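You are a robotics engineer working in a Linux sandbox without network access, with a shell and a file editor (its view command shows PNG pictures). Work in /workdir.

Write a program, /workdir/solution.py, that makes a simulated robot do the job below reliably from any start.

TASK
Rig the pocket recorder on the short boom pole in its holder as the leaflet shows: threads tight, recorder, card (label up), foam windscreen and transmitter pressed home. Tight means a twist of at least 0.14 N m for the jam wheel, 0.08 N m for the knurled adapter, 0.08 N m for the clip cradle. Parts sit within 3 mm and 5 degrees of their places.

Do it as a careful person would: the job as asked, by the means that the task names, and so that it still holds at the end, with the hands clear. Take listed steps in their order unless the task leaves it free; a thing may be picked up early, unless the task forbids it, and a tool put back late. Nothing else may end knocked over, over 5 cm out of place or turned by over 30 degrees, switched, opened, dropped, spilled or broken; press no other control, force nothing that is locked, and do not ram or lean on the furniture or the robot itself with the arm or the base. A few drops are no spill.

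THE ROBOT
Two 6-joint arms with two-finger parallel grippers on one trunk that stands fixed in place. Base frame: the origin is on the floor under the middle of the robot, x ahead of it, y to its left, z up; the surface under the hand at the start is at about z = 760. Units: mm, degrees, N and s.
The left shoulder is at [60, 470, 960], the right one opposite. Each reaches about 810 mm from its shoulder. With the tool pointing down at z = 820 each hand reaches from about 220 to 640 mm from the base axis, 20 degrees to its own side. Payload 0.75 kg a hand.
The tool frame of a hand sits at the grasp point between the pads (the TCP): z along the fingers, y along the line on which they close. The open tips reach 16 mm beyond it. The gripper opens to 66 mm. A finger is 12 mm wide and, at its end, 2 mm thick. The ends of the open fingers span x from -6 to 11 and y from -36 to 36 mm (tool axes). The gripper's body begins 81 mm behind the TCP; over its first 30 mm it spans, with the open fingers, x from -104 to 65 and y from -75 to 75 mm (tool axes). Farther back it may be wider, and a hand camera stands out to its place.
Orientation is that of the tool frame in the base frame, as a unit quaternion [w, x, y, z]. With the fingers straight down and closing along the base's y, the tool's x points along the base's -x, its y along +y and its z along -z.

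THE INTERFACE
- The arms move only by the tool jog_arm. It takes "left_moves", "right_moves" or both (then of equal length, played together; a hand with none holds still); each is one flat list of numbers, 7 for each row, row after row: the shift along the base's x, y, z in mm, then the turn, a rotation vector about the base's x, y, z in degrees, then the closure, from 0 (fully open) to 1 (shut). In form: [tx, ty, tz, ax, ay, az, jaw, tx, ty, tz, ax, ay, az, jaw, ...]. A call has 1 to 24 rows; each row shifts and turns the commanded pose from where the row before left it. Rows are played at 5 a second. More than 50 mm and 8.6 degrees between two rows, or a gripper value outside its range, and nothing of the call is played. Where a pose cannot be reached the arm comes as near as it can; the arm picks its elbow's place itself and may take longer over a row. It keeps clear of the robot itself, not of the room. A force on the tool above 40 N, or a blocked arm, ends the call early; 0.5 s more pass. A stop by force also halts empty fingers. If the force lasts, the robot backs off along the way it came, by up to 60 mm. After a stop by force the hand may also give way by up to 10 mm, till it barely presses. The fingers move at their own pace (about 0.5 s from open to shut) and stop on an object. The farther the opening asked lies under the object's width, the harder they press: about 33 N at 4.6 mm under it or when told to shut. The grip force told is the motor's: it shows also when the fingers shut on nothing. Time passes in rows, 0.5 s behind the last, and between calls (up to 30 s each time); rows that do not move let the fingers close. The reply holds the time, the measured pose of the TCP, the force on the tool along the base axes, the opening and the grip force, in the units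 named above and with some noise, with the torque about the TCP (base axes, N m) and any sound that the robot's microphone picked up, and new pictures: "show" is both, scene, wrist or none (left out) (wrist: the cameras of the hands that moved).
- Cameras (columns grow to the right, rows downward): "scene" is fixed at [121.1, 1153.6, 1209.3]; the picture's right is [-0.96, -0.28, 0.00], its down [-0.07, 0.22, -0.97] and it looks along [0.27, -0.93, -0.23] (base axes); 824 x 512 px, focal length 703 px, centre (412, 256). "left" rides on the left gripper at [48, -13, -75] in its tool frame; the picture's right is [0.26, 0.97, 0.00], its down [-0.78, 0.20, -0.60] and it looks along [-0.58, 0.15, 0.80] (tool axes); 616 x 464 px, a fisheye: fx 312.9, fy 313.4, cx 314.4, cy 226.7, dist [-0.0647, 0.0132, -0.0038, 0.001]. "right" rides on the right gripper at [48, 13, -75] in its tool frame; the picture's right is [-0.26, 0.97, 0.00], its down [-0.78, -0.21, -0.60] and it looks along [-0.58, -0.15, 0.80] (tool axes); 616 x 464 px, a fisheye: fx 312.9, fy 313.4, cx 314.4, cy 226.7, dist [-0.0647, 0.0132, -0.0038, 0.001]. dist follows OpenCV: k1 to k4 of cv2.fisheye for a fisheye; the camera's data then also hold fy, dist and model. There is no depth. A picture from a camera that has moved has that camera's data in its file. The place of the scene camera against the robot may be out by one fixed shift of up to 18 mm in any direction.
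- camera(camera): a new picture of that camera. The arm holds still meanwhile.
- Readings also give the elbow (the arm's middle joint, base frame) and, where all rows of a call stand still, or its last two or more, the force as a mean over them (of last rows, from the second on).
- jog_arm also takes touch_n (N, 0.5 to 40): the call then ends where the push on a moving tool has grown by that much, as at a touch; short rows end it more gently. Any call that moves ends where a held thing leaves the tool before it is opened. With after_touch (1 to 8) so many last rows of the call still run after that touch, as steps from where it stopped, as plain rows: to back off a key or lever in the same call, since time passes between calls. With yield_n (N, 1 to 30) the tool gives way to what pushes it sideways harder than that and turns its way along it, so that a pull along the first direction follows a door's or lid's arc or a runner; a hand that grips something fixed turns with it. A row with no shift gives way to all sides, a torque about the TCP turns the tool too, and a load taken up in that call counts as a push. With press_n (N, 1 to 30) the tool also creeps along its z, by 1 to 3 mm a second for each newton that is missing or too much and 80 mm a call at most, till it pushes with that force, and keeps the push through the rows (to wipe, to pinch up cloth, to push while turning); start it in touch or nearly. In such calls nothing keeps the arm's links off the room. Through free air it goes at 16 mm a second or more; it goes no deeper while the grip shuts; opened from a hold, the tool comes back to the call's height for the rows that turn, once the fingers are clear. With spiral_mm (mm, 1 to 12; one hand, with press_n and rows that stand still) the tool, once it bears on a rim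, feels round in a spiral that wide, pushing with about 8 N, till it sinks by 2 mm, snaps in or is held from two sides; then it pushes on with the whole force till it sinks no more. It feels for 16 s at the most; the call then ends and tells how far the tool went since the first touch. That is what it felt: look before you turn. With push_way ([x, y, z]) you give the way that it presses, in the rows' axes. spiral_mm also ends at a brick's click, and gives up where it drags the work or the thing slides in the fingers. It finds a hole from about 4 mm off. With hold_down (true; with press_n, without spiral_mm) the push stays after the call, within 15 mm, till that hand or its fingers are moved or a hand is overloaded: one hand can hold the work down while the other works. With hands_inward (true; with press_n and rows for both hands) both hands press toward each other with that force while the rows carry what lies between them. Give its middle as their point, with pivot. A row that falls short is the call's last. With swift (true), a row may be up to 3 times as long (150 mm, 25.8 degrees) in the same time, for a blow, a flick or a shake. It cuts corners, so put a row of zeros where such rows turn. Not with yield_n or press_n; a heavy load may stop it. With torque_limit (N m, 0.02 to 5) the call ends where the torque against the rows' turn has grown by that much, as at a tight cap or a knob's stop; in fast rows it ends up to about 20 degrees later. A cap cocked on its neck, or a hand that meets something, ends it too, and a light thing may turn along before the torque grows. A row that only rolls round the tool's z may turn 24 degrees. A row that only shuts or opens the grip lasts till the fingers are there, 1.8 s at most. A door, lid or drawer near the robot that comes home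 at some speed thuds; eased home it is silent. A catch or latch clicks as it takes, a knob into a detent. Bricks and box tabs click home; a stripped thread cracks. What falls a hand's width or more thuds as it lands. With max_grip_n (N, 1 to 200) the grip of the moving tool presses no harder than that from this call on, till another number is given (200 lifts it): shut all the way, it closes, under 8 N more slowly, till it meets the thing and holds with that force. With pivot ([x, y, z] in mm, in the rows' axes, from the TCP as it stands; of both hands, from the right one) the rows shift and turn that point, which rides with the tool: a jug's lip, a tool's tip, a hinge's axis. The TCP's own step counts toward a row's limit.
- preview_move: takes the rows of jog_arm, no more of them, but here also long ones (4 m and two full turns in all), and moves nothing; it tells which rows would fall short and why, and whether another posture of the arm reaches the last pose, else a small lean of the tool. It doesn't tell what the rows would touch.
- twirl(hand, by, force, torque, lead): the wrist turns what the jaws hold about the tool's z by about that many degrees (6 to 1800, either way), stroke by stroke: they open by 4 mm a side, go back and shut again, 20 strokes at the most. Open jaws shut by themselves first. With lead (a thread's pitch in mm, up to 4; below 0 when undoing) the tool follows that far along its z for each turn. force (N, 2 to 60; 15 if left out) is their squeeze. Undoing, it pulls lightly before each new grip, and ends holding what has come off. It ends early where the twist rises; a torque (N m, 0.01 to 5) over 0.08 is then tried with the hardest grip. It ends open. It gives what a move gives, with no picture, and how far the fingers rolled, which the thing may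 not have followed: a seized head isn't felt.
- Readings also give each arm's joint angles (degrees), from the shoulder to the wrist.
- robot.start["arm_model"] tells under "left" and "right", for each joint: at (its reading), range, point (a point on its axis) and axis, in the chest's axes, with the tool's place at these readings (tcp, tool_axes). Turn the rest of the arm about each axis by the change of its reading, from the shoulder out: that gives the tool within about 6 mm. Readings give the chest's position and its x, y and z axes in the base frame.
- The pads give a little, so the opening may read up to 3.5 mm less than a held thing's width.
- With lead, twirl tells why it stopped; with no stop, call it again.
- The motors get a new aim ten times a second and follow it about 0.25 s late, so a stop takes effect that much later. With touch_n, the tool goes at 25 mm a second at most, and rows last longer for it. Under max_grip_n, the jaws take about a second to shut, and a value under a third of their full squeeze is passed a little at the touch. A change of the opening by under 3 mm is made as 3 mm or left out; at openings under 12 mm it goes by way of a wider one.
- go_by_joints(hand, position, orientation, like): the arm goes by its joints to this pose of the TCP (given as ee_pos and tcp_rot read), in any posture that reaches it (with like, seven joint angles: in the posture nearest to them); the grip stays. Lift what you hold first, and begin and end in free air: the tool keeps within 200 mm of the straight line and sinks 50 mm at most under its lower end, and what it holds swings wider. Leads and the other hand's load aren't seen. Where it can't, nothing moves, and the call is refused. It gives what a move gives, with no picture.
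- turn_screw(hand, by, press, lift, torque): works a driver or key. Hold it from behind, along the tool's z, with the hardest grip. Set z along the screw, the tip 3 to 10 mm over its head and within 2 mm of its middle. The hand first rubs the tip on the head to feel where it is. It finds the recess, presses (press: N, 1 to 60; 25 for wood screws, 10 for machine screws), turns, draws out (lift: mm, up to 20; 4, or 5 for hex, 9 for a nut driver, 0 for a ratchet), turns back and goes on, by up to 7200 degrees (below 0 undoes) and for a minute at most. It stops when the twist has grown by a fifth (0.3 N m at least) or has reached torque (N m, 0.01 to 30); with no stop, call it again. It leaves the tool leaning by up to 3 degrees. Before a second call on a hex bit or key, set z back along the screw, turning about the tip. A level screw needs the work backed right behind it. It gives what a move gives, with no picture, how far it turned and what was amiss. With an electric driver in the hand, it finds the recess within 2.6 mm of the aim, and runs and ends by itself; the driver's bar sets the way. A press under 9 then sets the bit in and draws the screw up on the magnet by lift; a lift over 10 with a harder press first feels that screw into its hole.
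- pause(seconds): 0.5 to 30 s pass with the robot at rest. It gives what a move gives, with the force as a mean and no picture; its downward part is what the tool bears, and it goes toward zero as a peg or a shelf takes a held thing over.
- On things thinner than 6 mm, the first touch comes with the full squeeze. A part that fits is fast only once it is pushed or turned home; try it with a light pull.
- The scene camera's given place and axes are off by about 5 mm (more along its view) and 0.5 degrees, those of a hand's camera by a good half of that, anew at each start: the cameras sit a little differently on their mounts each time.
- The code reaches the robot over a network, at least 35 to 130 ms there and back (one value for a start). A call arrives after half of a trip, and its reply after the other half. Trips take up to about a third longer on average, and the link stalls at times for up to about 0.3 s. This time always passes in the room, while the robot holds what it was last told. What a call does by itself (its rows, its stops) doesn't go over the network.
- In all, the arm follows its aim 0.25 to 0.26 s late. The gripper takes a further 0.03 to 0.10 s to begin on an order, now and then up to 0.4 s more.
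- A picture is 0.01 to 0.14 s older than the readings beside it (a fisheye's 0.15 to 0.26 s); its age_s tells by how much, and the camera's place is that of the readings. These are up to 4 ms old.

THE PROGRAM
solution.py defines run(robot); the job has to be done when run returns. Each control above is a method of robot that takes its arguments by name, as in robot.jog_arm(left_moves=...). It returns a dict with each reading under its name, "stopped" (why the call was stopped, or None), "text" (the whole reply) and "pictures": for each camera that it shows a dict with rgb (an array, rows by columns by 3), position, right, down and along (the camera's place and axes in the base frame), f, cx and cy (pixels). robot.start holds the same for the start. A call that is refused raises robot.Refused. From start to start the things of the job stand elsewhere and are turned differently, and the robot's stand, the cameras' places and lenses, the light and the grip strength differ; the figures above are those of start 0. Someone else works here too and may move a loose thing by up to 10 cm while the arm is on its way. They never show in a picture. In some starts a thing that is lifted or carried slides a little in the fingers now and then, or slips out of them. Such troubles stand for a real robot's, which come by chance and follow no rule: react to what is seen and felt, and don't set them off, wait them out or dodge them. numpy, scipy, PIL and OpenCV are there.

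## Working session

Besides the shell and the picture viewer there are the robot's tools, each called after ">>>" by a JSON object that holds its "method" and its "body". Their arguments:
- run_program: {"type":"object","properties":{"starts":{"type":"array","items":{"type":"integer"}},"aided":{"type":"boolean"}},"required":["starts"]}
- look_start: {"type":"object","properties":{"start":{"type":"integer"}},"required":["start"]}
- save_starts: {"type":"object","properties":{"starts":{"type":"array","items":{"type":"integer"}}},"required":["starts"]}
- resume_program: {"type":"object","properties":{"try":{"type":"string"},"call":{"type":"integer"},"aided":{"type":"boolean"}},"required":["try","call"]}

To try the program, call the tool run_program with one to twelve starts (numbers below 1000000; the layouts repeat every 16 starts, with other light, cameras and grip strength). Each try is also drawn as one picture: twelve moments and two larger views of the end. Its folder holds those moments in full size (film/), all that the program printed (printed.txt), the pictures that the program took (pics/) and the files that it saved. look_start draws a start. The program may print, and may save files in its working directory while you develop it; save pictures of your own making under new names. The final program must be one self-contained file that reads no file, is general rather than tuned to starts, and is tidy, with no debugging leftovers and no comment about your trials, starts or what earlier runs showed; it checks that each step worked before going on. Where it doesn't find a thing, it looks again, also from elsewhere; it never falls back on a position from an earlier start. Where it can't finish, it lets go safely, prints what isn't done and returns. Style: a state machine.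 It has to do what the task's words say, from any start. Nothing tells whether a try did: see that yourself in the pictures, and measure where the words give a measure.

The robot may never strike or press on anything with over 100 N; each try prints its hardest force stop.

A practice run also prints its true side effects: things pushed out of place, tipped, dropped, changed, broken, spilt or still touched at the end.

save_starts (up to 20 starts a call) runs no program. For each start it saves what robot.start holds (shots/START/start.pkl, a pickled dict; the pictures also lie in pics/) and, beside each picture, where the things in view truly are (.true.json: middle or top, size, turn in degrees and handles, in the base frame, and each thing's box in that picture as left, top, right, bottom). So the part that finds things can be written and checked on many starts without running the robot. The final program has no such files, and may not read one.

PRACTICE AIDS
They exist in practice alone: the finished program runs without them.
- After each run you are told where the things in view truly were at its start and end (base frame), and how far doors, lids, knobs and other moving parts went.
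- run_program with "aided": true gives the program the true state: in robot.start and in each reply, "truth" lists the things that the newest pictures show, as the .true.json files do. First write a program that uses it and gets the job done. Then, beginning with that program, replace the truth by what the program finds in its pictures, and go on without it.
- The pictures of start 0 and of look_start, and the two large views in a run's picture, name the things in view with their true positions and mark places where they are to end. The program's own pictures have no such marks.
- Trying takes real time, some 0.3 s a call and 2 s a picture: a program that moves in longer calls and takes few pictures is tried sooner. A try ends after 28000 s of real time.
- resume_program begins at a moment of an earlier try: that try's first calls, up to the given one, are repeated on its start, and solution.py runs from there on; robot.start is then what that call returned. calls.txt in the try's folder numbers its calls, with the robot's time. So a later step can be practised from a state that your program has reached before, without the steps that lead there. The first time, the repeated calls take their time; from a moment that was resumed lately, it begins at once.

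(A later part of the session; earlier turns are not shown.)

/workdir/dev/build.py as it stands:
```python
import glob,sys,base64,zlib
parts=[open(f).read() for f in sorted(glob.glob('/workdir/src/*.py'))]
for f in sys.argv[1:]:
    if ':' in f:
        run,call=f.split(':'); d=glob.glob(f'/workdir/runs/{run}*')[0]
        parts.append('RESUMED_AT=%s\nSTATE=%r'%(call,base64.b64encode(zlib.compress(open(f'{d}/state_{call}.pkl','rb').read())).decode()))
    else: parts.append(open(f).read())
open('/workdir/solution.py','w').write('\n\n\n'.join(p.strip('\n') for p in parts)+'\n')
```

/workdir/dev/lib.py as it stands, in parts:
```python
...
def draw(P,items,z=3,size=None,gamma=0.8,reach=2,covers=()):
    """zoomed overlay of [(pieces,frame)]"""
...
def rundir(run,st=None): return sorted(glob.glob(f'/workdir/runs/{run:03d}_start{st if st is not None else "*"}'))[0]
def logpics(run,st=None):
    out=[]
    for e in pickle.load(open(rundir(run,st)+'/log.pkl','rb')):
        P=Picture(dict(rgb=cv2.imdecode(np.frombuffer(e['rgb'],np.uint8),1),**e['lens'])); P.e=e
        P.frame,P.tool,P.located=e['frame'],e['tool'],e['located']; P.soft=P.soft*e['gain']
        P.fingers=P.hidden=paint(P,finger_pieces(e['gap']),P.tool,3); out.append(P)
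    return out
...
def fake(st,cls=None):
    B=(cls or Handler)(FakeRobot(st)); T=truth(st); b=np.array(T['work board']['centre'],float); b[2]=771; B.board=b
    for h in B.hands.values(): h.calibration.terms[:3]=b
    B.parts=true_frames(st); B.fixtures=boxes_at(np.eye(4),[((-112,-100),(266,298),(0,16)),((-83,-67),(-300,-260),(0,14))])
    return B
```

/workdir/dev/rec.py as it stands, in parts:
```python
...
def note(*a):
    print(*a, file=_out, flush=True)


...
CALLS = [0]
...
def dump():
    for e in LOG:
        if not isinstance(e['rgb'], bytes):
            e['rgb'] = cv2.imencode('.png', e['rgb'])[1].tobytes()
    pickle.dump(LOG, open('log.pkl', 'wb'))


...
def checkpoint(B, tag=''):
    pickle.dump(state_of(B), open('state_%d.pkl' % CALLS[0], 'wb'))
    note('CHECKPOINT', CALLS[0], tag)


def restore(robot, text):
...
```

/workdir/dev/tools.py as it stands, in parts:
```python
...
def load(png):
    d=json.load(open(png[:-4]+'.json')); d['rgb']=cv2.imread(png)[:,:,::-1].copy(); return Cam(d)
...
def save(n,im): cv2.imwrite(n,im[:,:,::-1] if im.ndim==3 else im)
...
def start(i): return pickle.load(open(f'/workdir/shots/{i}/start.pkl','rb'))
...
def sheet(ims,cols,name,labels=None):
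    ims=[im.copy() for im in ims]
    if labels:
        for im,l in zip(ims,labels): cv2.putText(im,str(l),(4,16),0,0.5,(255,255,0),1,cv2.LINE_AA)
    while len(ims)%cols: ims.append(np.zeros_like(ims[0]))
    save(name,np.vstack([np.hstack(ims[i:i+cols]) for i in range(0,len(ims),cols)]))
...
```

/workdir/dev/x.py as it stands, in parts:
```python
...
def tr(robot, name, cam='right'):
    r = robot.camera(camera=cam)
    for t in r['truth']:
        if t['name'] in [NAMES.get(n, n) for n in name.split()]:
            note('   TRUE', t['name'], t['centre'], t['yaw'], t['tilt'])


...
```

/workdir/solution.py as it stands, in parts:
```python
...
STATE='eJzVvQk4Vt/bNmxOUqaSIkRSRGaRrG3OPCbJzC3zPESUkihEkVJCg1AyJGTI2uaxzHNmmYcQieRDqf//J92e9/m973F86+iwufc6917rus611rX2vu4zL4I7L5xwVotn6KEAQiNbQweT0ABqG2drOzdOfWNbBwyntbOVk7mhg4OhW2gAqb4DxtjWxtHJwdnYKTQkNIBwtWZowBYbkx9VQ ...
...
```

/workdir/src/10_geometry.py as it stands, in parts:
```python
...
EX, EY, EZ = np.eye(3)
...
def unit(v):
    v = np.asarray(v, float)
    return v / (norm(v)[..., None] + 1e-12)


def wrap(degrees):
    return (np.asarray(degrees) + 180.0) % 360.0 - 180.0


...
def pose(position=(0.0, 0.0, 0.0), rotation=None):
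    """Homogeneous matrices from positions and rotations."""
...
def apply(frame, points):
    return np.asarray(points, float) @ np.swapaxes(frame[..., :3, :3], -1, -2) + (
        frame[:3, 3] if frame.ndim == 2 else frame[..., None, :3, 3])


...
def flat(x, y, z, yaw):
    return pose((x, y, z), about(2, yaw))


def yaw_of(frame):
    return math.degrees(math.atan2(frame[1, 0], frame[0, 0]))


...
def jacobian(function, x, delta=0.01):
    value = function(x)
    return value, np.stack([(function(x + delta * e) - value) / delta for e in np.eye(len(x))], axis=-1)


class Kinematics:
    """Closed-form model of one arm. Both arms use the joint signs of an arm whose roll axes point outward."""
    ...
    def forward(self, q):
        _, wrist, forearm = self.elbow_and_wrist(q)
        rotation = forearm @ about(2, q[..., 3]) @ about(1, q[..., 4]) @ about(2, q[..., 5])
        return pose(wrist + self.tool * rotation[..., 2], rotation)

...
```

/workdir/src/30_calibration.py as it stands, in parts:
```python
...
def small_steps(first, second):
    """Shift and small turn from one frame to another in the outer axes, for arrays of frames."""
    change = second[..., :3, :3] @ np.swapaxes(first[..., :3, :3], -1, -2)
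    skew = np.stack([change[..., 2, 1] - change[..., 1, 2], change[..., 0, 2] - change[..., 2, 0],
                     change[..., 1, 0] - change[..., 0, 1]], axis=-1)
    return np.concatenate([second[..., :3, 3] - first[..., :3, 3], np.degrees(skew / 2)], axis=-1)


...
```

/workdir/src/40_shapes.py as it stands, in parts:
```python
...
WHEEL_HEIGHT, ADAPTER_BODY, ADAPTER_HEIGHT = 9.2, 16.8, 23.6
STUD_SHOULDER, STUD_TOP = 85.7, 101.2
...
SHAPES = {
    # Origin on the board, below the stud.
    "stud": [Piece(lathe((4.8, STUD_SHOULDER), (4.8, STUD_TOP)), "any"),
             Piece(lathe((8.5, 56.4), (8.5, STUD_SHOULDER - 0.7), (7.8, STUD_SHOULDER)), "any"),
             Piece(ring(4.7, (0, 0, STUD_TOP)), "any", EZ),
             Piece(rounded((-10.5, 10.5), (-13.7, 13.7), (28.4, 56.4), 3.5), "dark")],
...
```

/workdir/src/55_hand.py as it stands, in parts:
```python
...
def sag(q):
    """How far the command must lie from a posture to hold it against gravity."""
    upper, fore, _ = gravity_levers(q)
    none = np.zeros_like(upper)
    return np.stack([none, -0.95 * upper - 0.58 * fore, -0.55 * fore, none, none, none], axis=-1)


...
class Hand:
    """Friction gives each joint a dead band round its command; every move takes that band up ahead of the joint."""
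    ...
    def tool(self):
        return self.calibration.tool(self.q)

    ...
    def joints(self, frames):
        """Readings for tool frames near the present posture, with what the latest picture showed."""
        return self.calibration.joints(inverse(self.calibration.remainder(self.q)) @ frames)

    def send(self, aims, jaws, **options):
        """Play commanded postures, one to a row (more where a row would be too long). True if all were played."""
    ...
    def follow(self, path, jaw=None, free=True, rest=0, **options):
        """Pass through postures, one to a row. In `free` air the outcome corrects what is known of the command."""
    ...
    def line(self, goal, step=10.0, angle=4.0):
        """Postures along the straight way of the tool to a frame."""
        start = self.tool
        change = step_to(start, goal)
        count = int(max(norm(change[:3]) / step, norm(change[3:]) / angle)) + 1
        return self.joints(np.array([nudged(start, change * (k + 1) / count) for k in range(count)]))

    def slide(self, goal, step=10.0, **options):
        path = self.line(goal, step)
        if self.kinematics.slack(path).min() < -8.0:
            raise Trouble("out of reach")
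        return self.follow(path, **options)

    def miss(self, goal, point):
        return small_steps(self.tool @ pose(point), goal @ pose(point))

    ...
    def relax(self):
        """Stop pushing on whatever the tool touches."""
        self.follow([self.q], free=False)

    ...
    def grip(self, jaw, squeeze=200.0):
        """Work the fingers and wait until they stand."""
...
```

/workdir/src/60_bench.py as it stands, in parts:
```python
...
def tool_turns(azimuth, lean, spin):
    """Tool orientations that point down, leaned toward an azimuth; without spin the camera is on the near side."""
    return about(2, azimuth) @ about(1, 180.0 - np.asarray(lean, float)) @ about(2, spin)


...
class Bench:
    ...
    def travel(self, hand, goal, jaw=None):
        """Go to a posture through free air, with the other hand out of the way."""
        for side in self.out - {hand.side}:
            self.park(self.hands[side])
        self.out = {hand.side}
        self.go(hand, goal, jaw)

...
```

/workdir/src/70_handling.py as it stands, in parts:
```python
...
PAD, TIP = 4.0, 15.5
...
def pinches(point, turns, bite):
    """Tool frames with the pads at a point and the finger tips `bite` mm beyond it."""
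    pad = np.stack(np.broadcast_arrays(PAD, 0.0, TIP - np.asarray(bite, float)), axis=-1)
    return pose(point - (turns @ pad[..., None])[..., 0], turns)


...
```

```bash
cd /workdir/dev; grep -e ^look $(ls -d ../runs/* | tail -1)/notes.txt | cut -c1-110; python - <<'EOF'
from lib import *
P=logpics(18); s=pickle.load(open(rundir(18)+'/state_445.pkl','rb'))
ims=[draw(P[-1],[(SHAPES['cradle'],s['parts']['cradle'])],size=500),draw(P[-2],[(SHAPES['cradle'],P[-2].tool@P[-2].e['seat'])],size=500)]
im=cv2.resize(cv2.imread(sorted(glob.glob(rundir(18)+'/pics/*right.png'))[-1])[:,:,::-1],(664,500))
save('/tmp/a.png',np.hstack(ims+[im]))
EOF
```

```text
look 0 call 422 right True [ 0.3  0.6  0.7 -0.1  0.   0.1]
look 1 call 432 right True [ 0.2  0.2  0.2 -0.1  0.1 -0.1]
look 2 call 435 right True [ 0.   0.2  0.3 -0.  -0.   0. ]
look 3 call 439 right True [ 0.4  0.5  0.4 -0.   0.  -0. ]
look 4 call 445 right True [ 0.9  0.9  0.3 -0.1  0.2 -0. ]
```

View /tmp/a.png

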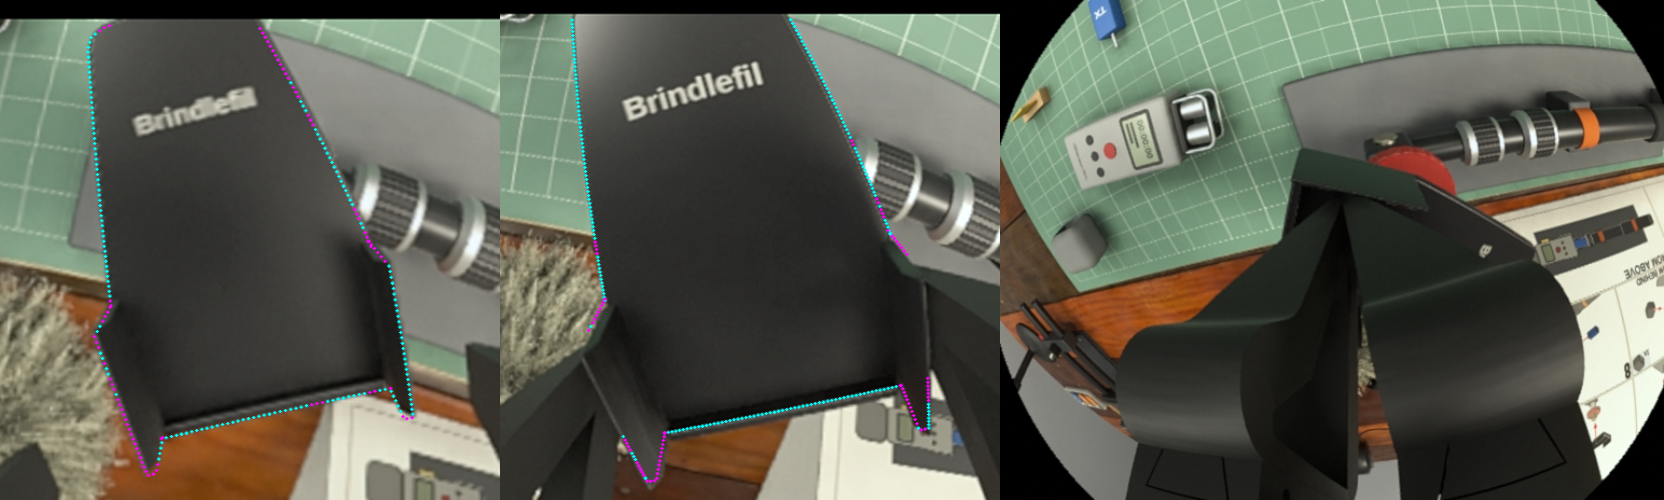

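```bash
cd /workdir/dev; cat > e12.py <<'EOF'
def experiment(robot):
    B=restore(robot,STATE); B.__class__=Rigger; h=B.hands['right']
    zc=STUD_SHOULDER+WHEEL_HEIGHT+ADAPTER_BODY; s=B.parts['stud']; c=s[:3,3]
    y0=yaw_of(B.parts['cradle'])
    R=tool_turns(0,0,0); h.grip(0)
    tip=lambda yaw,z,x=-21: pinches(apply(s@flat(0,0,zc+z,yaw),(x,-34,0)),R,0.0)
    B.travel(h,h.calibration.joints(tip(y0+25,70)))
    h.slide(tip(y0+25,32),5)
    yaw=y0+25
    for k in range(40):
        n=90 if k<11 else 30
        h.follow(h.joints(np.array([tip(yaw-a,32+1.27*(yaw-y0)/360) for a in np.arange(10,n+1,10)])),free=False); yaw-=n
        t=unit(np.cross((h.tool@pose((PAD,0,TIP)))[:3,3]-c,EZ)); m=h.miss(tip(yaw,32+1.27*(yaw-y0)/360),(PAD,0,TIP))[:3]
        T=[x for x in robot.camera(camera='right')['truth'] if x['name']=='clip cradle'][0]
        note(k,'yaw',round(yaw),m,'lag %.1f'%(m@t),h.force,'Ft %.1f'%(h.force@t),h.stopped,T['centre'][2],wrap(T['yaw']-yaw).round(),h.aim-h.q-sag(h.q))
        if m@t>14: break
    checkpoint(B,'cranked'); tr(robot,'pole adapter wheel cradle')
EOF
python build.py rec.py x.py 018:445 e12.py
```

```text
(no output)
```

>>> {"method": "resume_program", "body": {"try": "018_start10", "call": 445, "aided": true}}

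```text
start 10: the program ran to its end; ended at 783 s after 82 calls; force stops 0; side effects: bm cradle is still touched; picture: runs/019_start10/film.png
truly, at the start (base frame, mm): jam wheel middle [312.0, -226.0, 776.0], turned -165.0 degrees; knurled adapter middle [267.0, -158.0, 780.0], turned 52.0 degrees; clip cradle middle [338.0, 187.0, 791.0], turned 3.0 degrees; pocket recorder middle [373.0, -333.0, 786.0], turned -9.0 degrees; recorder card middle [288.0, -430.0, 789.0], turned -90.0 degrees; foam windscreen middle [438.0, -450.0, 792.0], turned -90.0 degrees; plug-in transmitter middle [275.0, -310.0, 779.0], turned -90.0 degrees; short boom pole middle [438.0, 8.0, 821.0], turned -180.0 degrees; work board middle [363.0, -150.0, 773.0], turned -90.0 degrees; fur windscreen middle [565.0, -225.0, 812.0], turned 11.0 degrees; leaflet middle [625.0, 139.0, 893.0], turned -89.0 degrees; level rocker middle [639.0, -258.0, 837.0], turned to -0.0 degrees (shut 0.0, open 8.0)
truly, at the end (base frame, mm): jam wheel middle [438.0, -150.0, 861.0], turned -165.0 degrees; knurled adapter middle [438.0, -150.0, 878.0], turned 169.0 degrees; clip cradle middle [440.0, -151.0, 903.0], turned 53.0 degrees; pocket recorder middle [373.0, -333.0, 786.0], turned -9.0 degrees; recorder card middle [288.0, -430.0, 789.0], turned -90.0 degrees; foam windscreen middle [438.0, -450.0, 792.0], turned -90.0 degrees; plug-in transmitter middle [275.0, -310.0, 779.0], turned -90.0 degrees; fur windscreen middle [565.0, -225.0, 812.0], turned 11.0 degrees; work board middle [363.0, -150.0, 773.0], turned -90.0 degrees; short boom pole middle [438.0, 8.0, 821.0], turned 180.0 degrees; level rocker middle [639.0, -258.0, 837.0], turned to -0.0 degrees (shut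 0.0, open 8.0); audio recorder middle [654.0, -258.0, 801.0], turned 11.0 degrees; lock wheel middle [671.0, -206.0, 800.0], turned to 0.0 degrees (shut 0.0, open 180.0); card flap middle [666.0, -269.0, 836.0], turned to 0.9 degrees (shut 0.0, open 140.0); record key middle [661.0, -281.0, 821.0], slid to -0.0 (shut 0.0, open 1.0); play key middle [661.0, -281.0, 801.0], slid to -0.0 (shut 0.0, open 1.0)
truly, parts that move: level rocker turns from 0 (shut) to 8 (open) degrees: -0 at the start, -0 to -0 on the way, -0 at the end; menu key slides from 0 (shut) to 1 (open) mm: -0 at the start, -0 to -0 on the way, -0 at the end; lock wheel turns from 0 (shut) to 180 (open) degrees: 0 at the start, 0 to 0 on the way, 0 at the end; card flap turns from 0 (shut) to 140 (open) degrees: 0.9 at the start, 0.9 to 0.9 on the way, 0.9 at the end; record key slides from 0 (shut) to 1 (open) mm: -0 at the start, -0 to -0 on the way, -0 at the end; play key slides from 0 (shut) to 1 (open) mm: -0 at the start, -0 to -0 on the way, -0 at the end
```

```bash
cd /workdir; grep -v -e ^look -e tight/ -e ^inspect $(ls -d runs/* | tail -1)/notes.txt | cut -c1-130
```

```text
0 yaw 55 [ 2.8 -5.7 -0.9] lag -0.4 [6.7 8.1 0.5] Ft -9.3 None 907.0 4.0 [-0.7 -0.6  0.5 -0.8  0.2  0. ]
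1 yaw -35 [-5.3  3.  -3.5] lag 5.3 [-1.2 -3.4 -0.7] Ft -2.3 None 907.0 10.0 [ 0.9  1.  -0.4  0.   0.5  0.4]
2 yaw -125 [-3.4  7.6 -2.1] lag -0.1 [-6.9 -9.9  0.1] Ft -10.3 None 906.0 8.0 [ 0.5  1.4 -1.5  0.6  0.3 -0.4]
3 yaw -215 [13.6 -0.4 -3.1] lag 8.3 [-4.1  1.3  7.1] Ft -3.4 None 908.0 38.0 [-1.1  0.4 -1.  -0.1 -1.4 -0.2]
4 yaw -305 [ 5.4 -8.8 -2.6] lag -1.9 [4.7 7.8 2.8] Ft -7.2 None 906.0 41.0 [-1.3 -0.1  0.1 -0.7  0.5 -0.4]
5 yaw -395 [ 1.4  0.  -0.6] lag -0.5 [-6.1 -4.7 -1. ] Ft -2.0 None 906.0 121.0 [ 0.1  1.  -1.  -0.1  0.4  0.2]
6 yaw -485 [ 3.7 -1.2 -0.6] lag 2.7 [-6.7 -6.8 -1.6] Ft -9.1 None 906.0 -149.0 [-0.6  1.1 -1.3  0.1  0.5 -0.6]
7 yaw -575 [ 1.1  0.1 -1.8] lag 0.4 [7.5 8.2 0.9] Ft -4.4 None 906.0 -99.0 [-0.3 -0.3  0.1 -0.3 -0.  -0.2]
8 yaw -665 [  6.2 -10.5  -0.2] lag -2.1 [ 7.6 11.6 -0.9] Ft -11.2 None 905.0 -110.0 [-1.3 -0.5  0.3 -0.8  0.5 -0.4]
9 yaw -755 [-0.   2.4  0.2] lag 2.1 [-4.9 -5.6 -0.3] Ft -2.8 None 905.0 -55.0 [ 0.4  0.9 -1.  -0.   0.4  0.4]
10 yaw -845 [-1.5  5.9 -1.3] lag 1.2 [-7.2 -8.9 -1.1] Ft -10.3 None 905.0 4.0 [ 0.4  1.1 -1.1  0.2 -0.1  0.1]
11 yaw -875 [-2.8 11.3 -2.2] lag -5.6 [-12.5 -14.6   1.2] Ft -8.4 None 905.0 -2.0 [ 0.8  1.2 -1.2  0.2 -0.7 -0.1]
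12 yaw -905 [ 2.7  0.3 -1.9] lag 2.1 [-8.8 -7.3 -1. ] Ft -3.3 None 905.0 -2.0 [-0.4  1.3 -1.4  0.2  0.3 -0. ]
13 yaw -935 [ 6.1 -3.5 -2. ] lag 6.2 [4.7 6.5 1.6] Ft -3.0 None 905.0 6.0 [-0.9  0.1 -0.5 -0.2  0.2 -0.2]
14 yaw -965 [ 7.5 -5.4  0. ] lag 5.6 [6.7 7.9 1.5] Ft -7.7 None 905.0 9.0 [-1.2 -0.3 -0.1 -0.4 -0.1 -0. ]
15 yaw -995 [ 5.6 -6.7 -0. ] lag 2.6 [5.9 8.  2.1] Ft -9.9 None 905.0 12.0 [-1.1 -0.6  0.4 -0.5 -0.2  0.1]
16 yaw -1025 [ 5.9 -9.8 -0.5] lag -2.1 [ 7.9 11.2  0.1] Ft -11.3 None 905.0 8.0 [-1.2 -0.4  0.2 -1.1  0.6  0.5]
17 yaw -1055 [  3.8 -14.9  -1.8] lag -8.4 [12.8 15.7 -1.5] Ft -7.1 None 904.0 3.0 [-1.1 -0.4  0.4 -1.1  1.6  0.1]
18 yaw -1085 [ -5.8 -10.9  -3.4] lag -2.6 [19.1 17.3 -1.9] Ft -3.4 None 905.0 19.0 [-0.3 -0.7  1.3 -0.4  1.9  0.1]
19 yaw -1115 [-14.    0.9  -4. ] lag 9.2 [ 7.9  2.3 -3.3] Ft -2.9 None 905.0 35.0 [ 1.3  0.9 -0.2  0.1  2.3  0.3]
20 yaw -1145 [-14.7  10.1  -4.3] lag 13.1 [ 1.6 -5.5 -0.7] Ft -5.7 None 904.0 41.0 [ 2.2  1.  -0.3  0.6  0.8  0.7]
21 yaw -1175 [-10.6   9.7  -3.9] lag 2.4 [-1.6 -8.5 -0.6] Ft -8.0 None 904.0 36.0 [ 1.8  1.  -0.4  0.6  0.1  0.3]
22 yaw -1205 [ 1.2  0.6 -0.9] lag 1.3 [-7.1 -6.  -0.8] Ft -9.0 None 904.0 62.0 [-0.2  1.  -0.9 -0.   0.2  0.1]
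23 yaw -1235 [-0.6  1.8 -1.8] lag -0.8 [-7.  -6.9 -1.9] Ft -6.0 None 904.0 92.0 [-0.1  1.1 -1.  -0.1  0.4 -0.3]
24 yaw -1265 [ 0.6  1.9 -2.5] lag -0.6 [-8.5 -6.6 -1.9] Ft -2.7 None 904.0 122.0 [-0.1  1.4 -1.5  0.1  0.5 -0.2]
25 yaw -1295 [-1.1  1.2 -1.5] lag -1.6 [7.2 6.3 0.7] Ft -3.3 None 904.0 152.0 [-0.1 -0.5  0.5 -0.1 -0.1  0. ]
26 yaw -1325 [-0.2  0.6  1.3] lag -0.6 [8.7 6.6 0.6] Ft -7.7 None 904.0 -178.0 [-0.1 -0.7  0.4  0.1  0.  -0.1]
27 yaw -1355 [-0.9  0.9 -0.3] lag -0.2 [ 7.7  6.1 -0.1] Ft -9.5 None 904.0 -148.0 [-0.  -0.6  0.6 -0.4 -0.1 -0.1]
28 yaw -1385 [0.6 1.5 0.7] lag -1.1 [7.5 6.8 0.6] Ft -9.5 None 904.0 -118.0 [ 0.1 -0.6  0.2 -0.2 -0.1  0.3]
29 yaw -1415 [-1.1  0.8  0.3] lag 1.2 [7.4 5.3 0.1] Ft -6.9 None 904.0 -100.0 [ 0.4 -0.6  0.4  0.1  0.2  0.3]
30 yaw -1445 [-0.2  1.9 -0.8] lag 1.2 [ 7.6  4.4 -0.6] Ft -3.7 None 904.0 -92.0 [ 0.5 -0.3  0.1  0.2  0.1  0.2]
31 yaw -1475 [-0.8  1.7 -1.3] lag 1.9 [-4.6 -4.8  0.5] Ft -2.3 None 904.0 -96.0 [ 0.4  0.7 -0.4  0.1 -0.2  0.4]
32 yaw -1505 [-2.4  3.2 -2. ] lag 3.1 [-4.5 -6.4 -0.9] Ft -6.6 None 904.0 -99.0 [ 0.8  0.7 -0.2  0.1 -0.4  0.5]
33 yaw -1535 [-2.5  6.2 -2.1] lag 4.0 [-4.3 -7.5 -0.3] Ft -8.6 None 904.0 -102.0 [ 1.   1.3 -1.2  0.   0.2  0.5]
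34 yaw -1565 [-5.8  9.7 -2.4] lag -2.1 [-7.3 -9.9  0.5] Ft -10.3 None 903.0 -110.0 [ 0.8  1.1 -0.9  0.5 -0.2 -0.1]
35 yaw -1595 [-3.2 15.2 -4.2] lag -7.6 [-15.4 -16.7   4.7] Ft -9.7 None 903.0 -113.0 [ 1.   1.6 -1.5  0.6 -1.1  0.1]
36 yaw -1625 [ 5.  11.7 -5.5] lag -4.3 [-22.6 -19.5   5.4] Ft -3.4 None 905.0 -95.0 [ 0.2  1.8 -1.6  0.6 -2.  -0.1]
37 yaw -1655 [14.9 -0.7 -5. ] lag 9.6 [-4.6 -0.5  7.4] Ft -2.4 None 904.0 -74.0 [-1.1  0.3 -0.4 -0.3 -2.3 -0.3]
38 yaw -1685 [ 15.3 -10.7  -4.6] lag 14.1 [-1.9  4.7  5.4] Ft -5.0 None 903.0 -62.0 [-1.9  0.1 -0.1 -0.9 -1.1 -0.1]
CHECKPOINT 526 cranked
   TRUE jam wheel [438.0, -150.0, 861.0] -165.0 0
   TRUE knurled adapter [438.0, -150.0, 878.0] 169.0 0
   TRUE clip cradle [440.0, -151.0, 903.0] 53.0 0
   TRUE short boom pole [438.0, 8.0, 821.0] 180.0 0
```

```bash
cd /workdir/dev; cat >> rec.py <<'EOF'


READS = []
_send = Hand.send


def _logged_send(self, *a, **k):
    r = _send(self, *a, **k)
    READS.append(dict(side=self.side, call=CALLS[0], q=self.q, aim=self.aim, force=self.force, moment=self.moment, gap=self.gap))
    return r


Hand.send = _logged_send
EOF
sed -i "s/    pickle.dump(LOG, open('log.pkl', 'wb'))/    pickle.dump(LOG, open('log.pkl', 'wb'))\n    pickle.dump(READS, open('reads.pkl', 'wb'))/" rec.py
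cat > e12.py <<'EOF'
def experiment(robot):
    B=restore(robot,STATE); B.__class__=Rigger; h=B.hands['right']
    rng=np.random.default_rng(0)
    h.grip(0)
    for place,R in (((-20,60,0),tool_turns(0,0,0)),((-20,60,0),tool_turns(60,40,0))):
        B.travel(h,h.calibration.joints(pinches(np.array(place)+(0,0,30),R,0.0)))
        h.slide(pinches(np.array(place)+(0,0,-5),R,0.0),5,free=False); base=h.aim.copy()
        for k in range(25):
            h.send([base+rng.normal(0,1,6)*(0.6,.3,.3,.6,.6,1.5)]*3,[0]*3)
        h.slide(pinches(np.array(place)+(0,0,30),R,0.0),5)
EOF
python build.py rec.py x.py 018:445 e12.py
```

```text
(no output)
```

>>> {"method": "resume_program", "body": {"try": "018_start10", "call": 445, "aided": true}}

```text
start 10: the program ran to its end; ended at 785 s after 58 calls; force stops 0; side effects: none; picture: runs/020_start10/film.png
truly, at the start (base frame, mm): jam wheel middle [312.0, -226.0, 776.0], turned -165.0 degrees; knurled adapter middle [267.0, -158.0, 780.0], turned 52.0 degrees; clip cradle middle [338.0, 187.0, 791.0], turned 3.0 degrees; pocket recorder middle [373.0, -333.0, 786.0], turned -9.0 degrees; recorder card middle [288.0, -430.0, 789.0], turned -90.0 degrees; foam windscreen middle [438.0, -450.0, 792.0], turned -90.0 degrees; plug-in transmitter middle [275.0, -310.0, 779.0], turned -90.0 degrees; short boom pole middle [438.0, 8.0, 821.0], turned -180.0 degrees; work board middle [363.0, -150.0, 773.0], turned -90.0 degrees; fur windscreen middle [565.0, -225.0, 812.0], turned 11.0 degrees; leaflet middle [625.0, 139.0, 893.0], turned -89.0 degrees; level rocker middle [639.0, -258.0, 837.0], turned to -0.0 degrees (shut 0.0, open 8.0)
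truly, at the end (base frame, mm): jam wheel middle [438.0, -150.0, 861.0], turned -165.0 degrees; knurled adapter middle [438.0, -150.0, 878.0], turned 169.0 degrees; clip cradle middle [440.0, -149.0, 907.0], turned 103.0 degrees; pocket recorder middle [373.0, -332.0, 786.0], turned -9.0 degrees; recorder card middle [288.0, -430.0, 789.0], turned -90.0 degrees; foam windscreen middle [438.0, -450.0, 792.0], turned -90.0 degrees; plug-in transmitter middle [275.0, -310.0, 779.0], turned -90.0 degrees; work board middle [363.0, -150.0, 773.0], turned -90.0 degrees; short boom pole middle [438.0, 8.0, 821.0], turned 180.0 degrees; fur windscreen middle [565.0, -225.0, 812.0], turned 11.0 degrees; level rocker middle [639.0, -258.0, 837.0], turned to -0.0 degrees (shut 0.0, open 8.0); audio recorder middle [654.0, -258.0, 801.0], turned 11.0 degrees; lock wheel middle [671.0, -206.0, 800.0], turned to 0.0 degrees (shut 0.0, open 180.0); leaflet middle [625.0, 139.0, 893.0], turned -89.0 degrees; card flap middle [666.0, -269.0, 836.0], turned to 0.9 degrees (shut 0.0, open 140.0); play key middle [661.0, -281.0, 801.0], slid to -0.0 (shut 0.0, open 1.0)
truly, parts that move: level rocker turns from 0 (shut) to 8 (open) degrees: -0 at the start, -0 to -0 on the way, -0 at the end; card flap turns from 0 (shut) to 140 (open) degrees: 0.9 at the start, 0.9 to 0.9 on the way, 0.9 at the end; lock wheel turns from 0 (shut) to 180 (open) degrees: 0 at the start, 0 to 0 on the way, 0 at the end; record key slides from 0 (shut) to 1 (open) mm: -0 at the start, -0 to -0 on the way, -0 at the end; play key slides from 0 (shut) to 1 (open) mm: -0 at the start, -0 to -0 on the way, -0 at the end; stop key slides from 0 (shut) to 1 (open) mm: -0 at the start, -0 to -0 on the way,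 -0 at the end
```

```bash
cd /workdir/dev; cat $(ls -d ../runs/* | tail -1)/notes.txt | cut -c1-130; cat > t14.py <<'EOF'
from lib import *
R=pickle.load(open(sorted(glob.glob('/workdir/runs/*'))[-1]+'/reads.pkl','rb')); S=start(10)
K=Kinematics(S['arm_model']['right'],S['chest position'])
T=[];D=[];Q=[]
for r in R:
    here=K.forward(r['q']); J=jacobian(lambda q: small_steps(here,K.forward(q)),r['q'])[1]
    J=J*np.r_[[180/np.pi/1000]*3,[1]*3][:,None]
    T.append(J.T@np.r_[r['force'],r['moment']]); D.append(r['aim']-r['q']-sag(r['q'])); Q.append(r['q'])
T,D=np.array(T),np.array(D)
for half in (slice(4,28),slice(34,58),slice(0,99)):
  for j in range(6):
    A=np.c_[D[half,j],np.ones(len(D[half]))]; c=np.linalg.lstsq(A,T[half,j],rcond=None)[0]
    print(j,'Nm/deg %.3f'%c[0],'off %.2f'%c[1],'res %.3f'%np.std(T[half,j]-A@c),'range',np.ptp(D[half,j]).round(2))
  print()
EOF
python t14.py
```

```text
0 Nm/deg -1.003 off 0.13 res 0.359 range 2.25
1 Nm/deg -2.285 off -3.10 res 0.964 range 1.01
2 Nm/deg -1.366 off -1.01 res 0.875 range 1.05
3 Nm/deg -0.960 off -0.03 res 0.228 range 1.47
4 Nm/deg -0.710 off 0.23 res 0.549 range 1.75
5 Nm/deg -0.490 off -0.08 res 0.115 range 2.7

0 Nm/deg -1.155 off 0.05 res 0.277 range 2.19
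1 Nm/deg -2.933 off 0.13 res 0.726 range 2.38
2 Nm/deg -1.352 off -1.14 res 0.546 range 0.96
3 Nm/deg 0.020 off 0.06 res 0.051 range 2.61
4 Nm/deg -0.731 off 0.25 res 0.193 range 1.63
5 Nm/deg -0.019 off -0.00 res 0.046 range 2.44

0 Nm/deg -1.073 off 0.08 res 0.309 range 2.79
1 Nm/deg -3.325 off -0.45 res 1.649 range 2.8
2 Nm/deg -1.889 off -0.60 res 0.873 range 1.88
3 Nm/deg -0.200 off 0.03 res 0.270 range 2.61
4 Nm/deg -0.573 off 0.36 res 0.484 range 1.88
5 Nm/deg -0.253 off -0.10 res 0.166 range 3.12
```

```bash
cd /workdir/dev; cat >> t14.py <<'EOF'
import matplotlib; matplotlib.use('Agg'); import matplotlib.pyplot as plt
f,ax=plt.subplots(2,3,figsize=(13,7))
for j in range(6):
    a=ax.flat[j]; a.plot(D[:30,j],T[:30,j],'o'); a.plot(D[30:,j],T[30:,j],'x'); a.set_title(str(j)); a.grid()
plt.savefig('/tmp/a.png',dpi=70); print(Q[10],Q[45])
EOF
python t14.py | tail -1
```

```text
Traceback (most recent call last):
  File "/workdir/dev/t14.py", line 15, in <module>
    import matplotlib; matplotlib.use('Agg'); import matplotlib.pyplot as plt
    ^^^^^^^^^^^^^^^^^
ModuleNotFoundError: No module named 'matplotlib'
```

View /tmp/a.png

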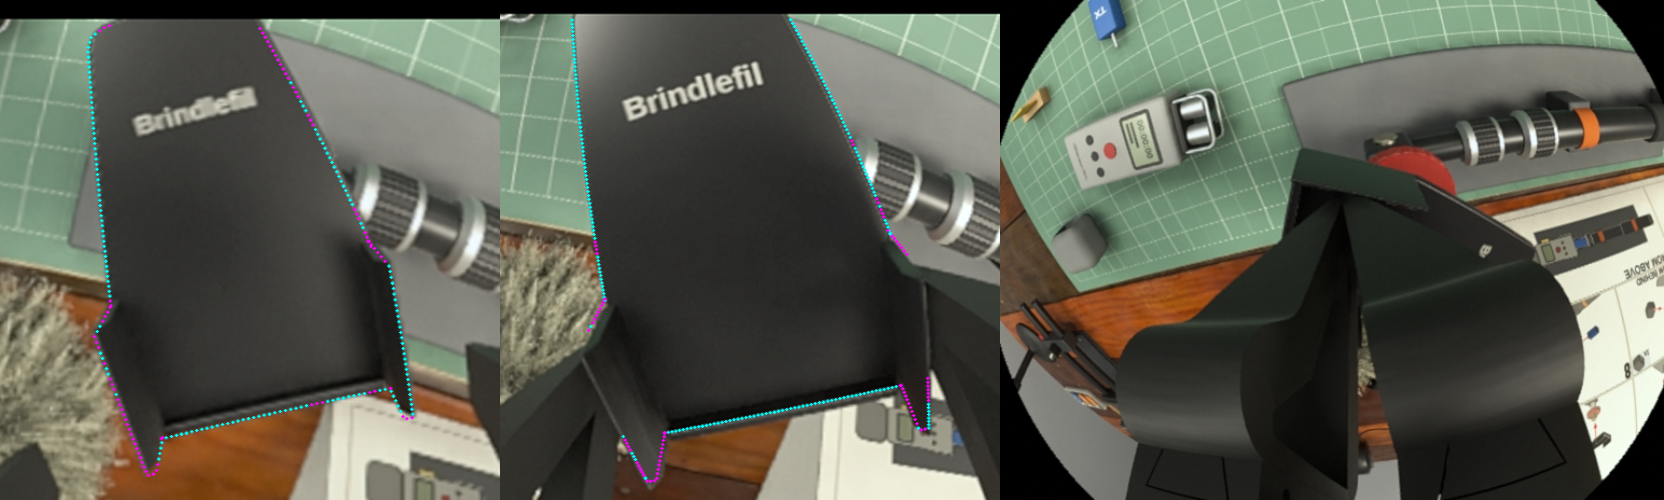

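```bash
cd /workdir/dev; head -n -4 t14.py > t && mv t t14.py; cat >> tools.py <<'EOF'
def scatter(series,title='',size=360):
    im=np.full((size,size,3),255,np.uint8); X=np.concatenate([s[0] for s in series]); Y=np.concatenate([s[1] for s in series])
    x0,x1,y0,y1=X.min(),X.max(),Y.min(),Y.max(); P=lambda x,y:(int(30+(x-x0)/(x1-x0+1e-9)*(size-45)),int(size-25-(y-y0)/(y1-y0+1e-9)*(size-50)))
    cv2.line(im,P(x0,0),P(x1,0),(190,)*3); cv2.line(im,P(0,y0),P(0,y1),(190,)*3)
    for s,c in zip(series,[(220,0,0),(0,0,220),(0,150,0),(0,0,0)]):
        for x,y in zip(*s): cv2.circle(im,P(x,y),2,c,-1)
    cv2.putText(im,f'{title} x {x0:.2f}..{x1:.2f} y {y0:.2f}..{y1:.2f}',(4,14),0,.45,(0,0,0),1,cv2.LINE_AA); return im
EOF
cat >> t14.py <<'EOF'
from tools import scatter
sheet([scatter([(D[:30,j],T[:30,j]),(D[30:,j],T[30:,j])],str(j)) for j in range(6)],3,'/tmp/a.png'); print(Q[10],Q[45])
EOF
python t14.py | tail -1
```

```text
Traceback (most recent call last):
  File "/workdir/dev/t14.py", line 15, in <module>
    import matplotlib; matplotlib.use('Agg'); import matplotlib.pyplot as plt
    ^^^^^^^^^^^^^^^^^
ModuleNotFoundError: No module named 'matplotlib'
```

View /tmp/a.png

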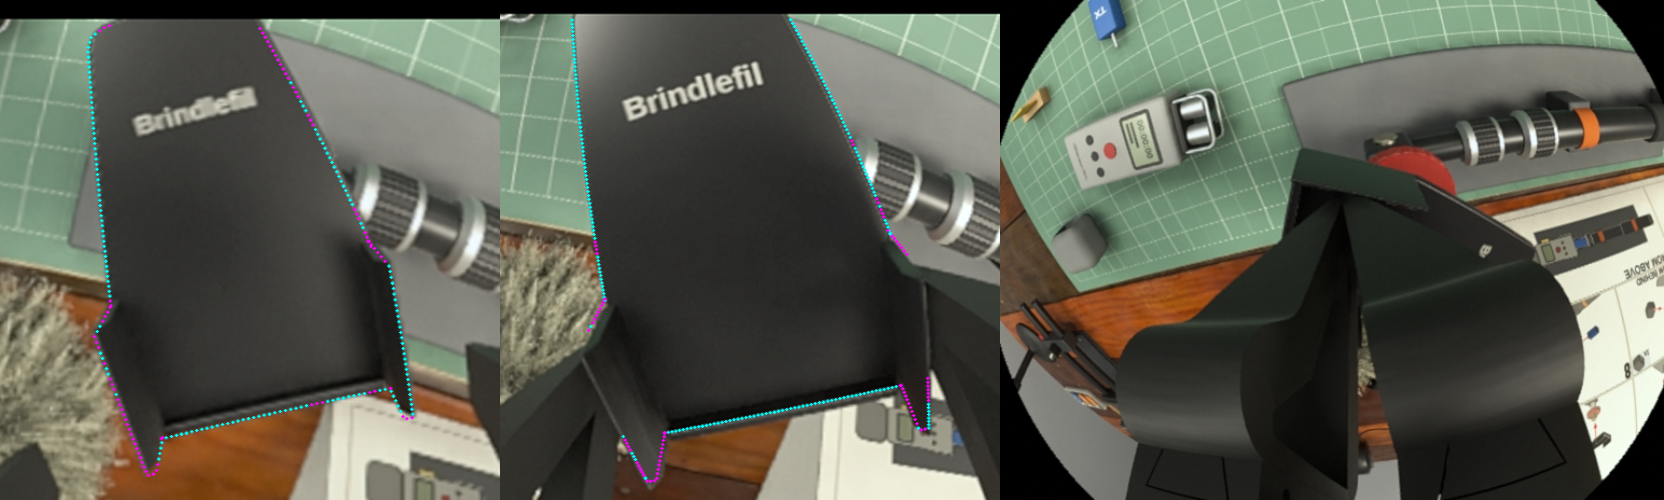

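```bash
cd /workdir/dev; sed -i '/matplotlib/d' t14.py; rm /tmp/a.png; python t14.py | tail -1; ls /tmp/a.png
```

```text
[53.85 38.14 86.8  -2.19 55.21 54.83] [  51.69   27.92  121.16  147.64   11.98 -159.15]
/tmp/a.png
```

View /tmp/a.png

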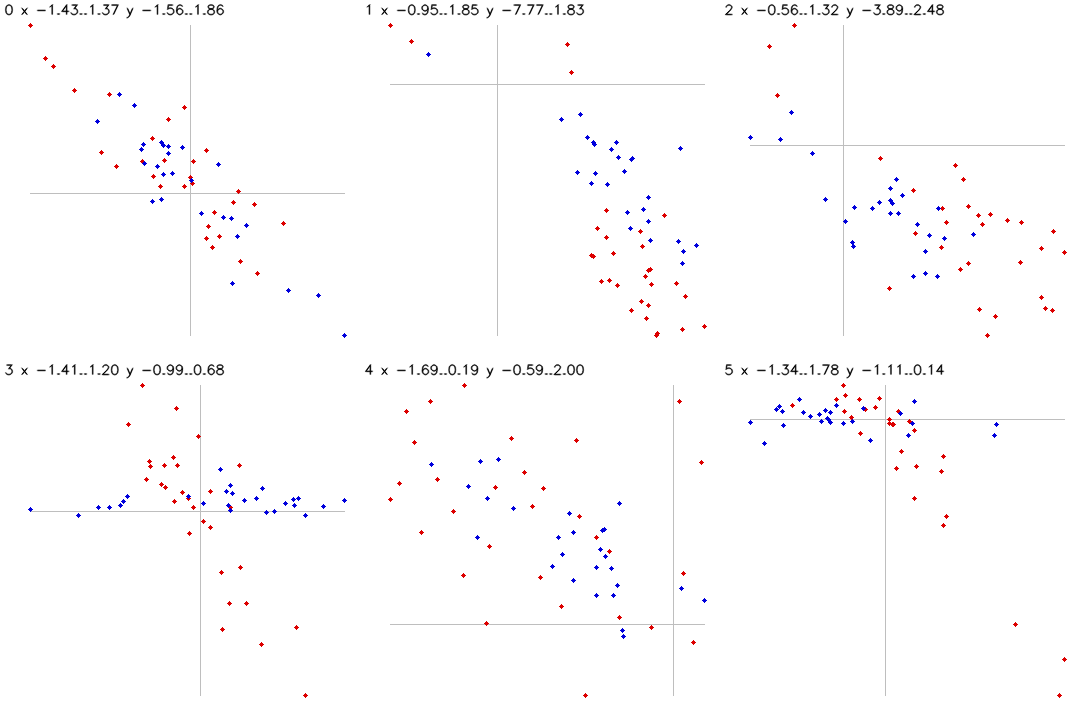

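```bash
cd /workdir/dev; cat >> t14.py <<'EOF'
Kj=np.array([1.1,3.5,2.5,0.9,0.9,0.5])
res=D+T/Kj
A=np.array([r['aim'] for r in R])
for i in range(3,29): print(R[i]['call'],res[i],' daim',A[i]-A[i-1])
r=res[4:28]-res[4:28].mean(0); print('lag1',(r[1:]*r[:-1]).mean(0)/r.var(0),r.std(0)); print(np.corrcoef(r.T))
print('corr with daim',[np.corrcoef(r[:,j],(A[4:28]-A[3:27])[:,j])[0,1].round(2) for j in range(6)])
EOF
python t14.py | tail -35
```

```text
[53.85 38.14 86.8  -2.19 55.21 54.83] [  51.69   27.92  121.16  147.64   11.98 -159.15]
449 [ 0.35 -0.74  0.55 -0.01 -0.33  0.28]  daim [ 0.08 -0.04  0.19  0.06 -0.32  0.54]
450 [ 0.46 -0.75  0.18 -0.15  0.39  0.11]  daim [ 0.71  0.32 -0.4  -0.82 -0.05 -0.48]
451 [ 0.26 -0.38  0.51  0.28  0.15 -0.01]  daim [-2.18 -0.35 -0.16  0.32  0.05 -0.54]
452 [ 0.03 -0.81 -0.5   0.1  -0.65 -0.27]  daim [ 1.64  0.38  0.34  1.26 -0.07  1.  ]
453 [ 0.29 -0.27 -0.9  -0.15 -0.35 -0.29]  daim [ 0.3  -0.28 -0.18 -1.37  0.12 -0.2 ]
454 [-0.39 -0.04 -0.29 -0.    0.3  -0.35]  daim [-1.15 -0.09  0.18  0.88  0.4   0.2 ]
455 [-0.11 -0.14  0.44 -0.23  0.98 -0.48]  daim [ 0.21  0.02  0.28  0.57 -0.88  1.74]
456 [-0.21  0.33 -0.22 -0.3   0.54 -0.36]  daim [ 1.2   0.27 -0.16 -1.08  1.63  0.67]
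457 [ 0.52 -0.17  0.32 -0.03  0.52 -0.14]  daim [ 0.27  0.16  0.03 -0.54 -0.88 -1.96]
458 [-0.38 -0.3   0.23  0.6  -0.07 -0.81]  daim [-1.85 -0.28  0.02  1.14 -0.71 -1.98]
459 [ 0.22 -0.39 -0.07  0.11 -1.17 -0.31]  daim [ 0.51 -0.47  0.39 -0.72  0.91  0.6 ]
460 [ 0.44 -0.52 -0.7  -0.03 -0.5   0.04]  daim [ 1.21  0.75 -0.33 -1.02 -0.17  1.41]
461 [-0.34 -0.71 -0.14 -0.19 -1.1  -0.1 ]  daim [-0.35 -0.58  0.36  0.53 -0.43  0.38]
462 [ 0.54 -0.29 -0.32  0.43  0.26 -0.2 ]  daim [-0.57  0.79 -0.49  0.41  0.17 -3.04]
463 [ 0.27 -0.79 -0.54 -0.29  0.21 -0.15]  daim [-0.8  -0.41  0.12  1.16 -0.23  4.17]
464 [ 0.1  -0.21  0.08 -0.12  1.13  0.21]  daim [ 0.59  0.28 -0.3  -1.22  0.6  -0.99]
465 [ 0.81 -0.15  0.05 -0.08  0.45  0.2 ]  daim [ 0.27 -0.65 -0.27 -0.4   0.15 -0.06]
466 [-0.2  -0.68  0.09 -0.25 -0.8  -0.34]  daim [-0.2  -0.15  0.66  0.07 -0.73 -0.55]
467 [ 0.06 -0.64 -0.25 -0.14  0.48 -0.36]  daim [-1.25  0.44 -0.44  0.83  0.38 -0.63]
468 [-0.24 -0.83 -0.11 -0.52 -0.25 -0.17]  daim [ 1.77 -0.34  0.6   0.37  0.55  1.44]
469 [ 0.57 -0.62  0.36  0.08  0.76 -0.11]  daim [ 0.06  0.48 -0.4  -1.29 -0.59 -2.9 ]
470 [ 0.   -0.81  0.24 -0.01  0.63  0.14]  daim [-1.33 -0.18 -0.19  0.24 -0.54  1.56]
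471 [-0.18 -0.4   0.34 -0.17  0.35 -0.06]  daim [1.07 0.32 0.17 1.24 1.47 1.32]
472 [ 0.06 -0.38  0.44  0.42 -0.37 -0.1 ]  daim [-1.63 -0.03  0.11 -0.37 -0.62 -1.15]
473 [-0.17 -0.67 -0.02 -0.22 -0.53  0.04]  daim [ 1.61 -0.48 -0.67 -0.32 -0.7   1.05]
474 [ 0.11 -0.43  0.02 -0.16 -0.16 -0.32]  daim [-0.19 -4.92 -1.33 -0.39  5.32 -2.18]
lag1 [-0.34  0.33  0.28 -0.11  0.29  0.34] [0.33 0.29 0.37 0.25 0.62 0.23]
[[ 1.    0.01 -0.06  0.18  0.24  0.48]
 [ 0.01  1.    0.07  0.16  0.37 -0.25]
 [-0.06  0.07  1.    0.24  0.35  0.1 ]
 [ 0.18  0.16  0.24  1.   -0.06 -0.23]
 [ 0.24  0.37  0.35 -0.06  1.    0.17]
 [ 0.48 -0.25  0.1  -0.23  0.17  1.  ]]
corr with daim [np.float64(0.05), np.float64(0.09), np.float64(0.06), np.float64(0.11), np.float64(0.09), np.float64(0.12)]
```

```bash
cd /workdir/dev; cat > t15.py <<'EOF'
from lib import *
import re
B=fake(10); h=B.hands['right']; K=h.kinematics; s=B.parts['stud']
A=[];Y=[]
for l in open(rundir(19)+'/notes.txt'):
    m=re.findall(r'\[([^\]]*)\]',l)
    if len(m)!=3: continue
    miss,F,D=[np.array(x.split(),float) for x in m]; yaw=float(l.split()[2])
    q=h.calibration.joints(pinches(apply(s@flat(0,0,143,yaw),(-21,-34,0))-miss,tool_turns(0,0,0),0.0))
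    here=K.forward(q); J=jacobian(lambda q: small_steps(here,K.forward(q)),q)[1]*np.r_[[180/np.pi/1000]*3,[1]*3][:,None]
    G=-np.linalg.inv(J.T)[:3]
    A.append(np.c_[G*D,np.eye(3)]); Y.append(F)
A,Y=np.vstack(A),np.concatenate(Y); c=np.linalg.lstsq(A,Y,rcond=None)[0]; print(c,np.std((Y-A@c).reshape(-1,3),axis=0),np.sqrt(np.diag(np.linalg.inv(A.T@A)))*np.std(Y-A@c)); print(q,G, J[:3])
EOF
python t15.py
```

```text
[ 1.37  2.57  0.56  0.   -0.15 -0.65  4.13  3.63  0.44] [3.25 2.78 3.13] [3.24e-01 2.78e-01 1.69e-01 5.63e+12 1.48e-01 9.86e-01 5.40e-01 5.45e-01 5.46e-01]
[38.73 35.68 61.   -0.   83.32 38.73] [[ 1.2  -3.32  5.81 -0.   -2.49  1.2 ]
 [-1.5  -2.66  4.66 -0.   -1.99 -1.5 ]
 [-0.    0.5   2.48 -0.   -2.98 -0.  ]] [[-0.33 -0.02 -0.18 -0.12 -0.16  0.  ]
 [ 0.41 -0.02 -0.15  0.15 -0.12  0.  ]
 [ 0.   -0.52 -0.3   0.    0.    0.  ]]
```

```bash
cd /workdir/dev; cat > e12.py <<'EOF'
def experiment(robot):
    B=restore(robot,STATE); B.__class__=Rigger; h=B.hands['right']
    rng=np.random.default_rng(0)
    B.travel(h,h.calibration.joints(pinches(np.array((0,-100,200)),tool_turns(0,0,0),0.0))); h.relax(); base=h.aim.copy()
    for k in range(6): h.send([base],[66])
    for k in range(10): h.send([base+rng.normal(0,.01,6)]*2,[66]*2)
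    for k in range(14): h.send([base+rng.normal(0,.06,6)]*2,[66]*2)
    for k in range(10): h.send([base+rng.normal(0,.06,6),base,base,base],[66]*4)
    for k in range(10): h.send([base+np.eye(6)[1]*.1*(k-5)]*2,[66]*2)
    for k in range(10): h.send([base+np.eye(6)[2]*.08*(k-5)]*2,[66]*2)
EOF
python build.py rec.py x.py 018:445 e12.py; cat > t14.py <<'EOF'
from lib import *
R=pickle.load(open(sorted(glob.glob('/workdir/runs/*'))[-1]+'/reads.pkl','rb')); S=start(10)
K=Kinematics(S['arm_model']['right'],S['chest position'])
for r in R:
    here=K.forward(r['q']); J=jacobian(lambda q: small_steps(here,K.forward(q)),r['q'])[1]
    J=J*np.r_[[180/np.pi/1000]*3,[1]*3][:,None]
    print(r['call'],'aim',r['aim']-R[2]['aim'],'q',r['q']-R[2]['q'],'T',J.T@np.r_[r['force'],r['moment']])
EOF
```

```text
(no output)
```

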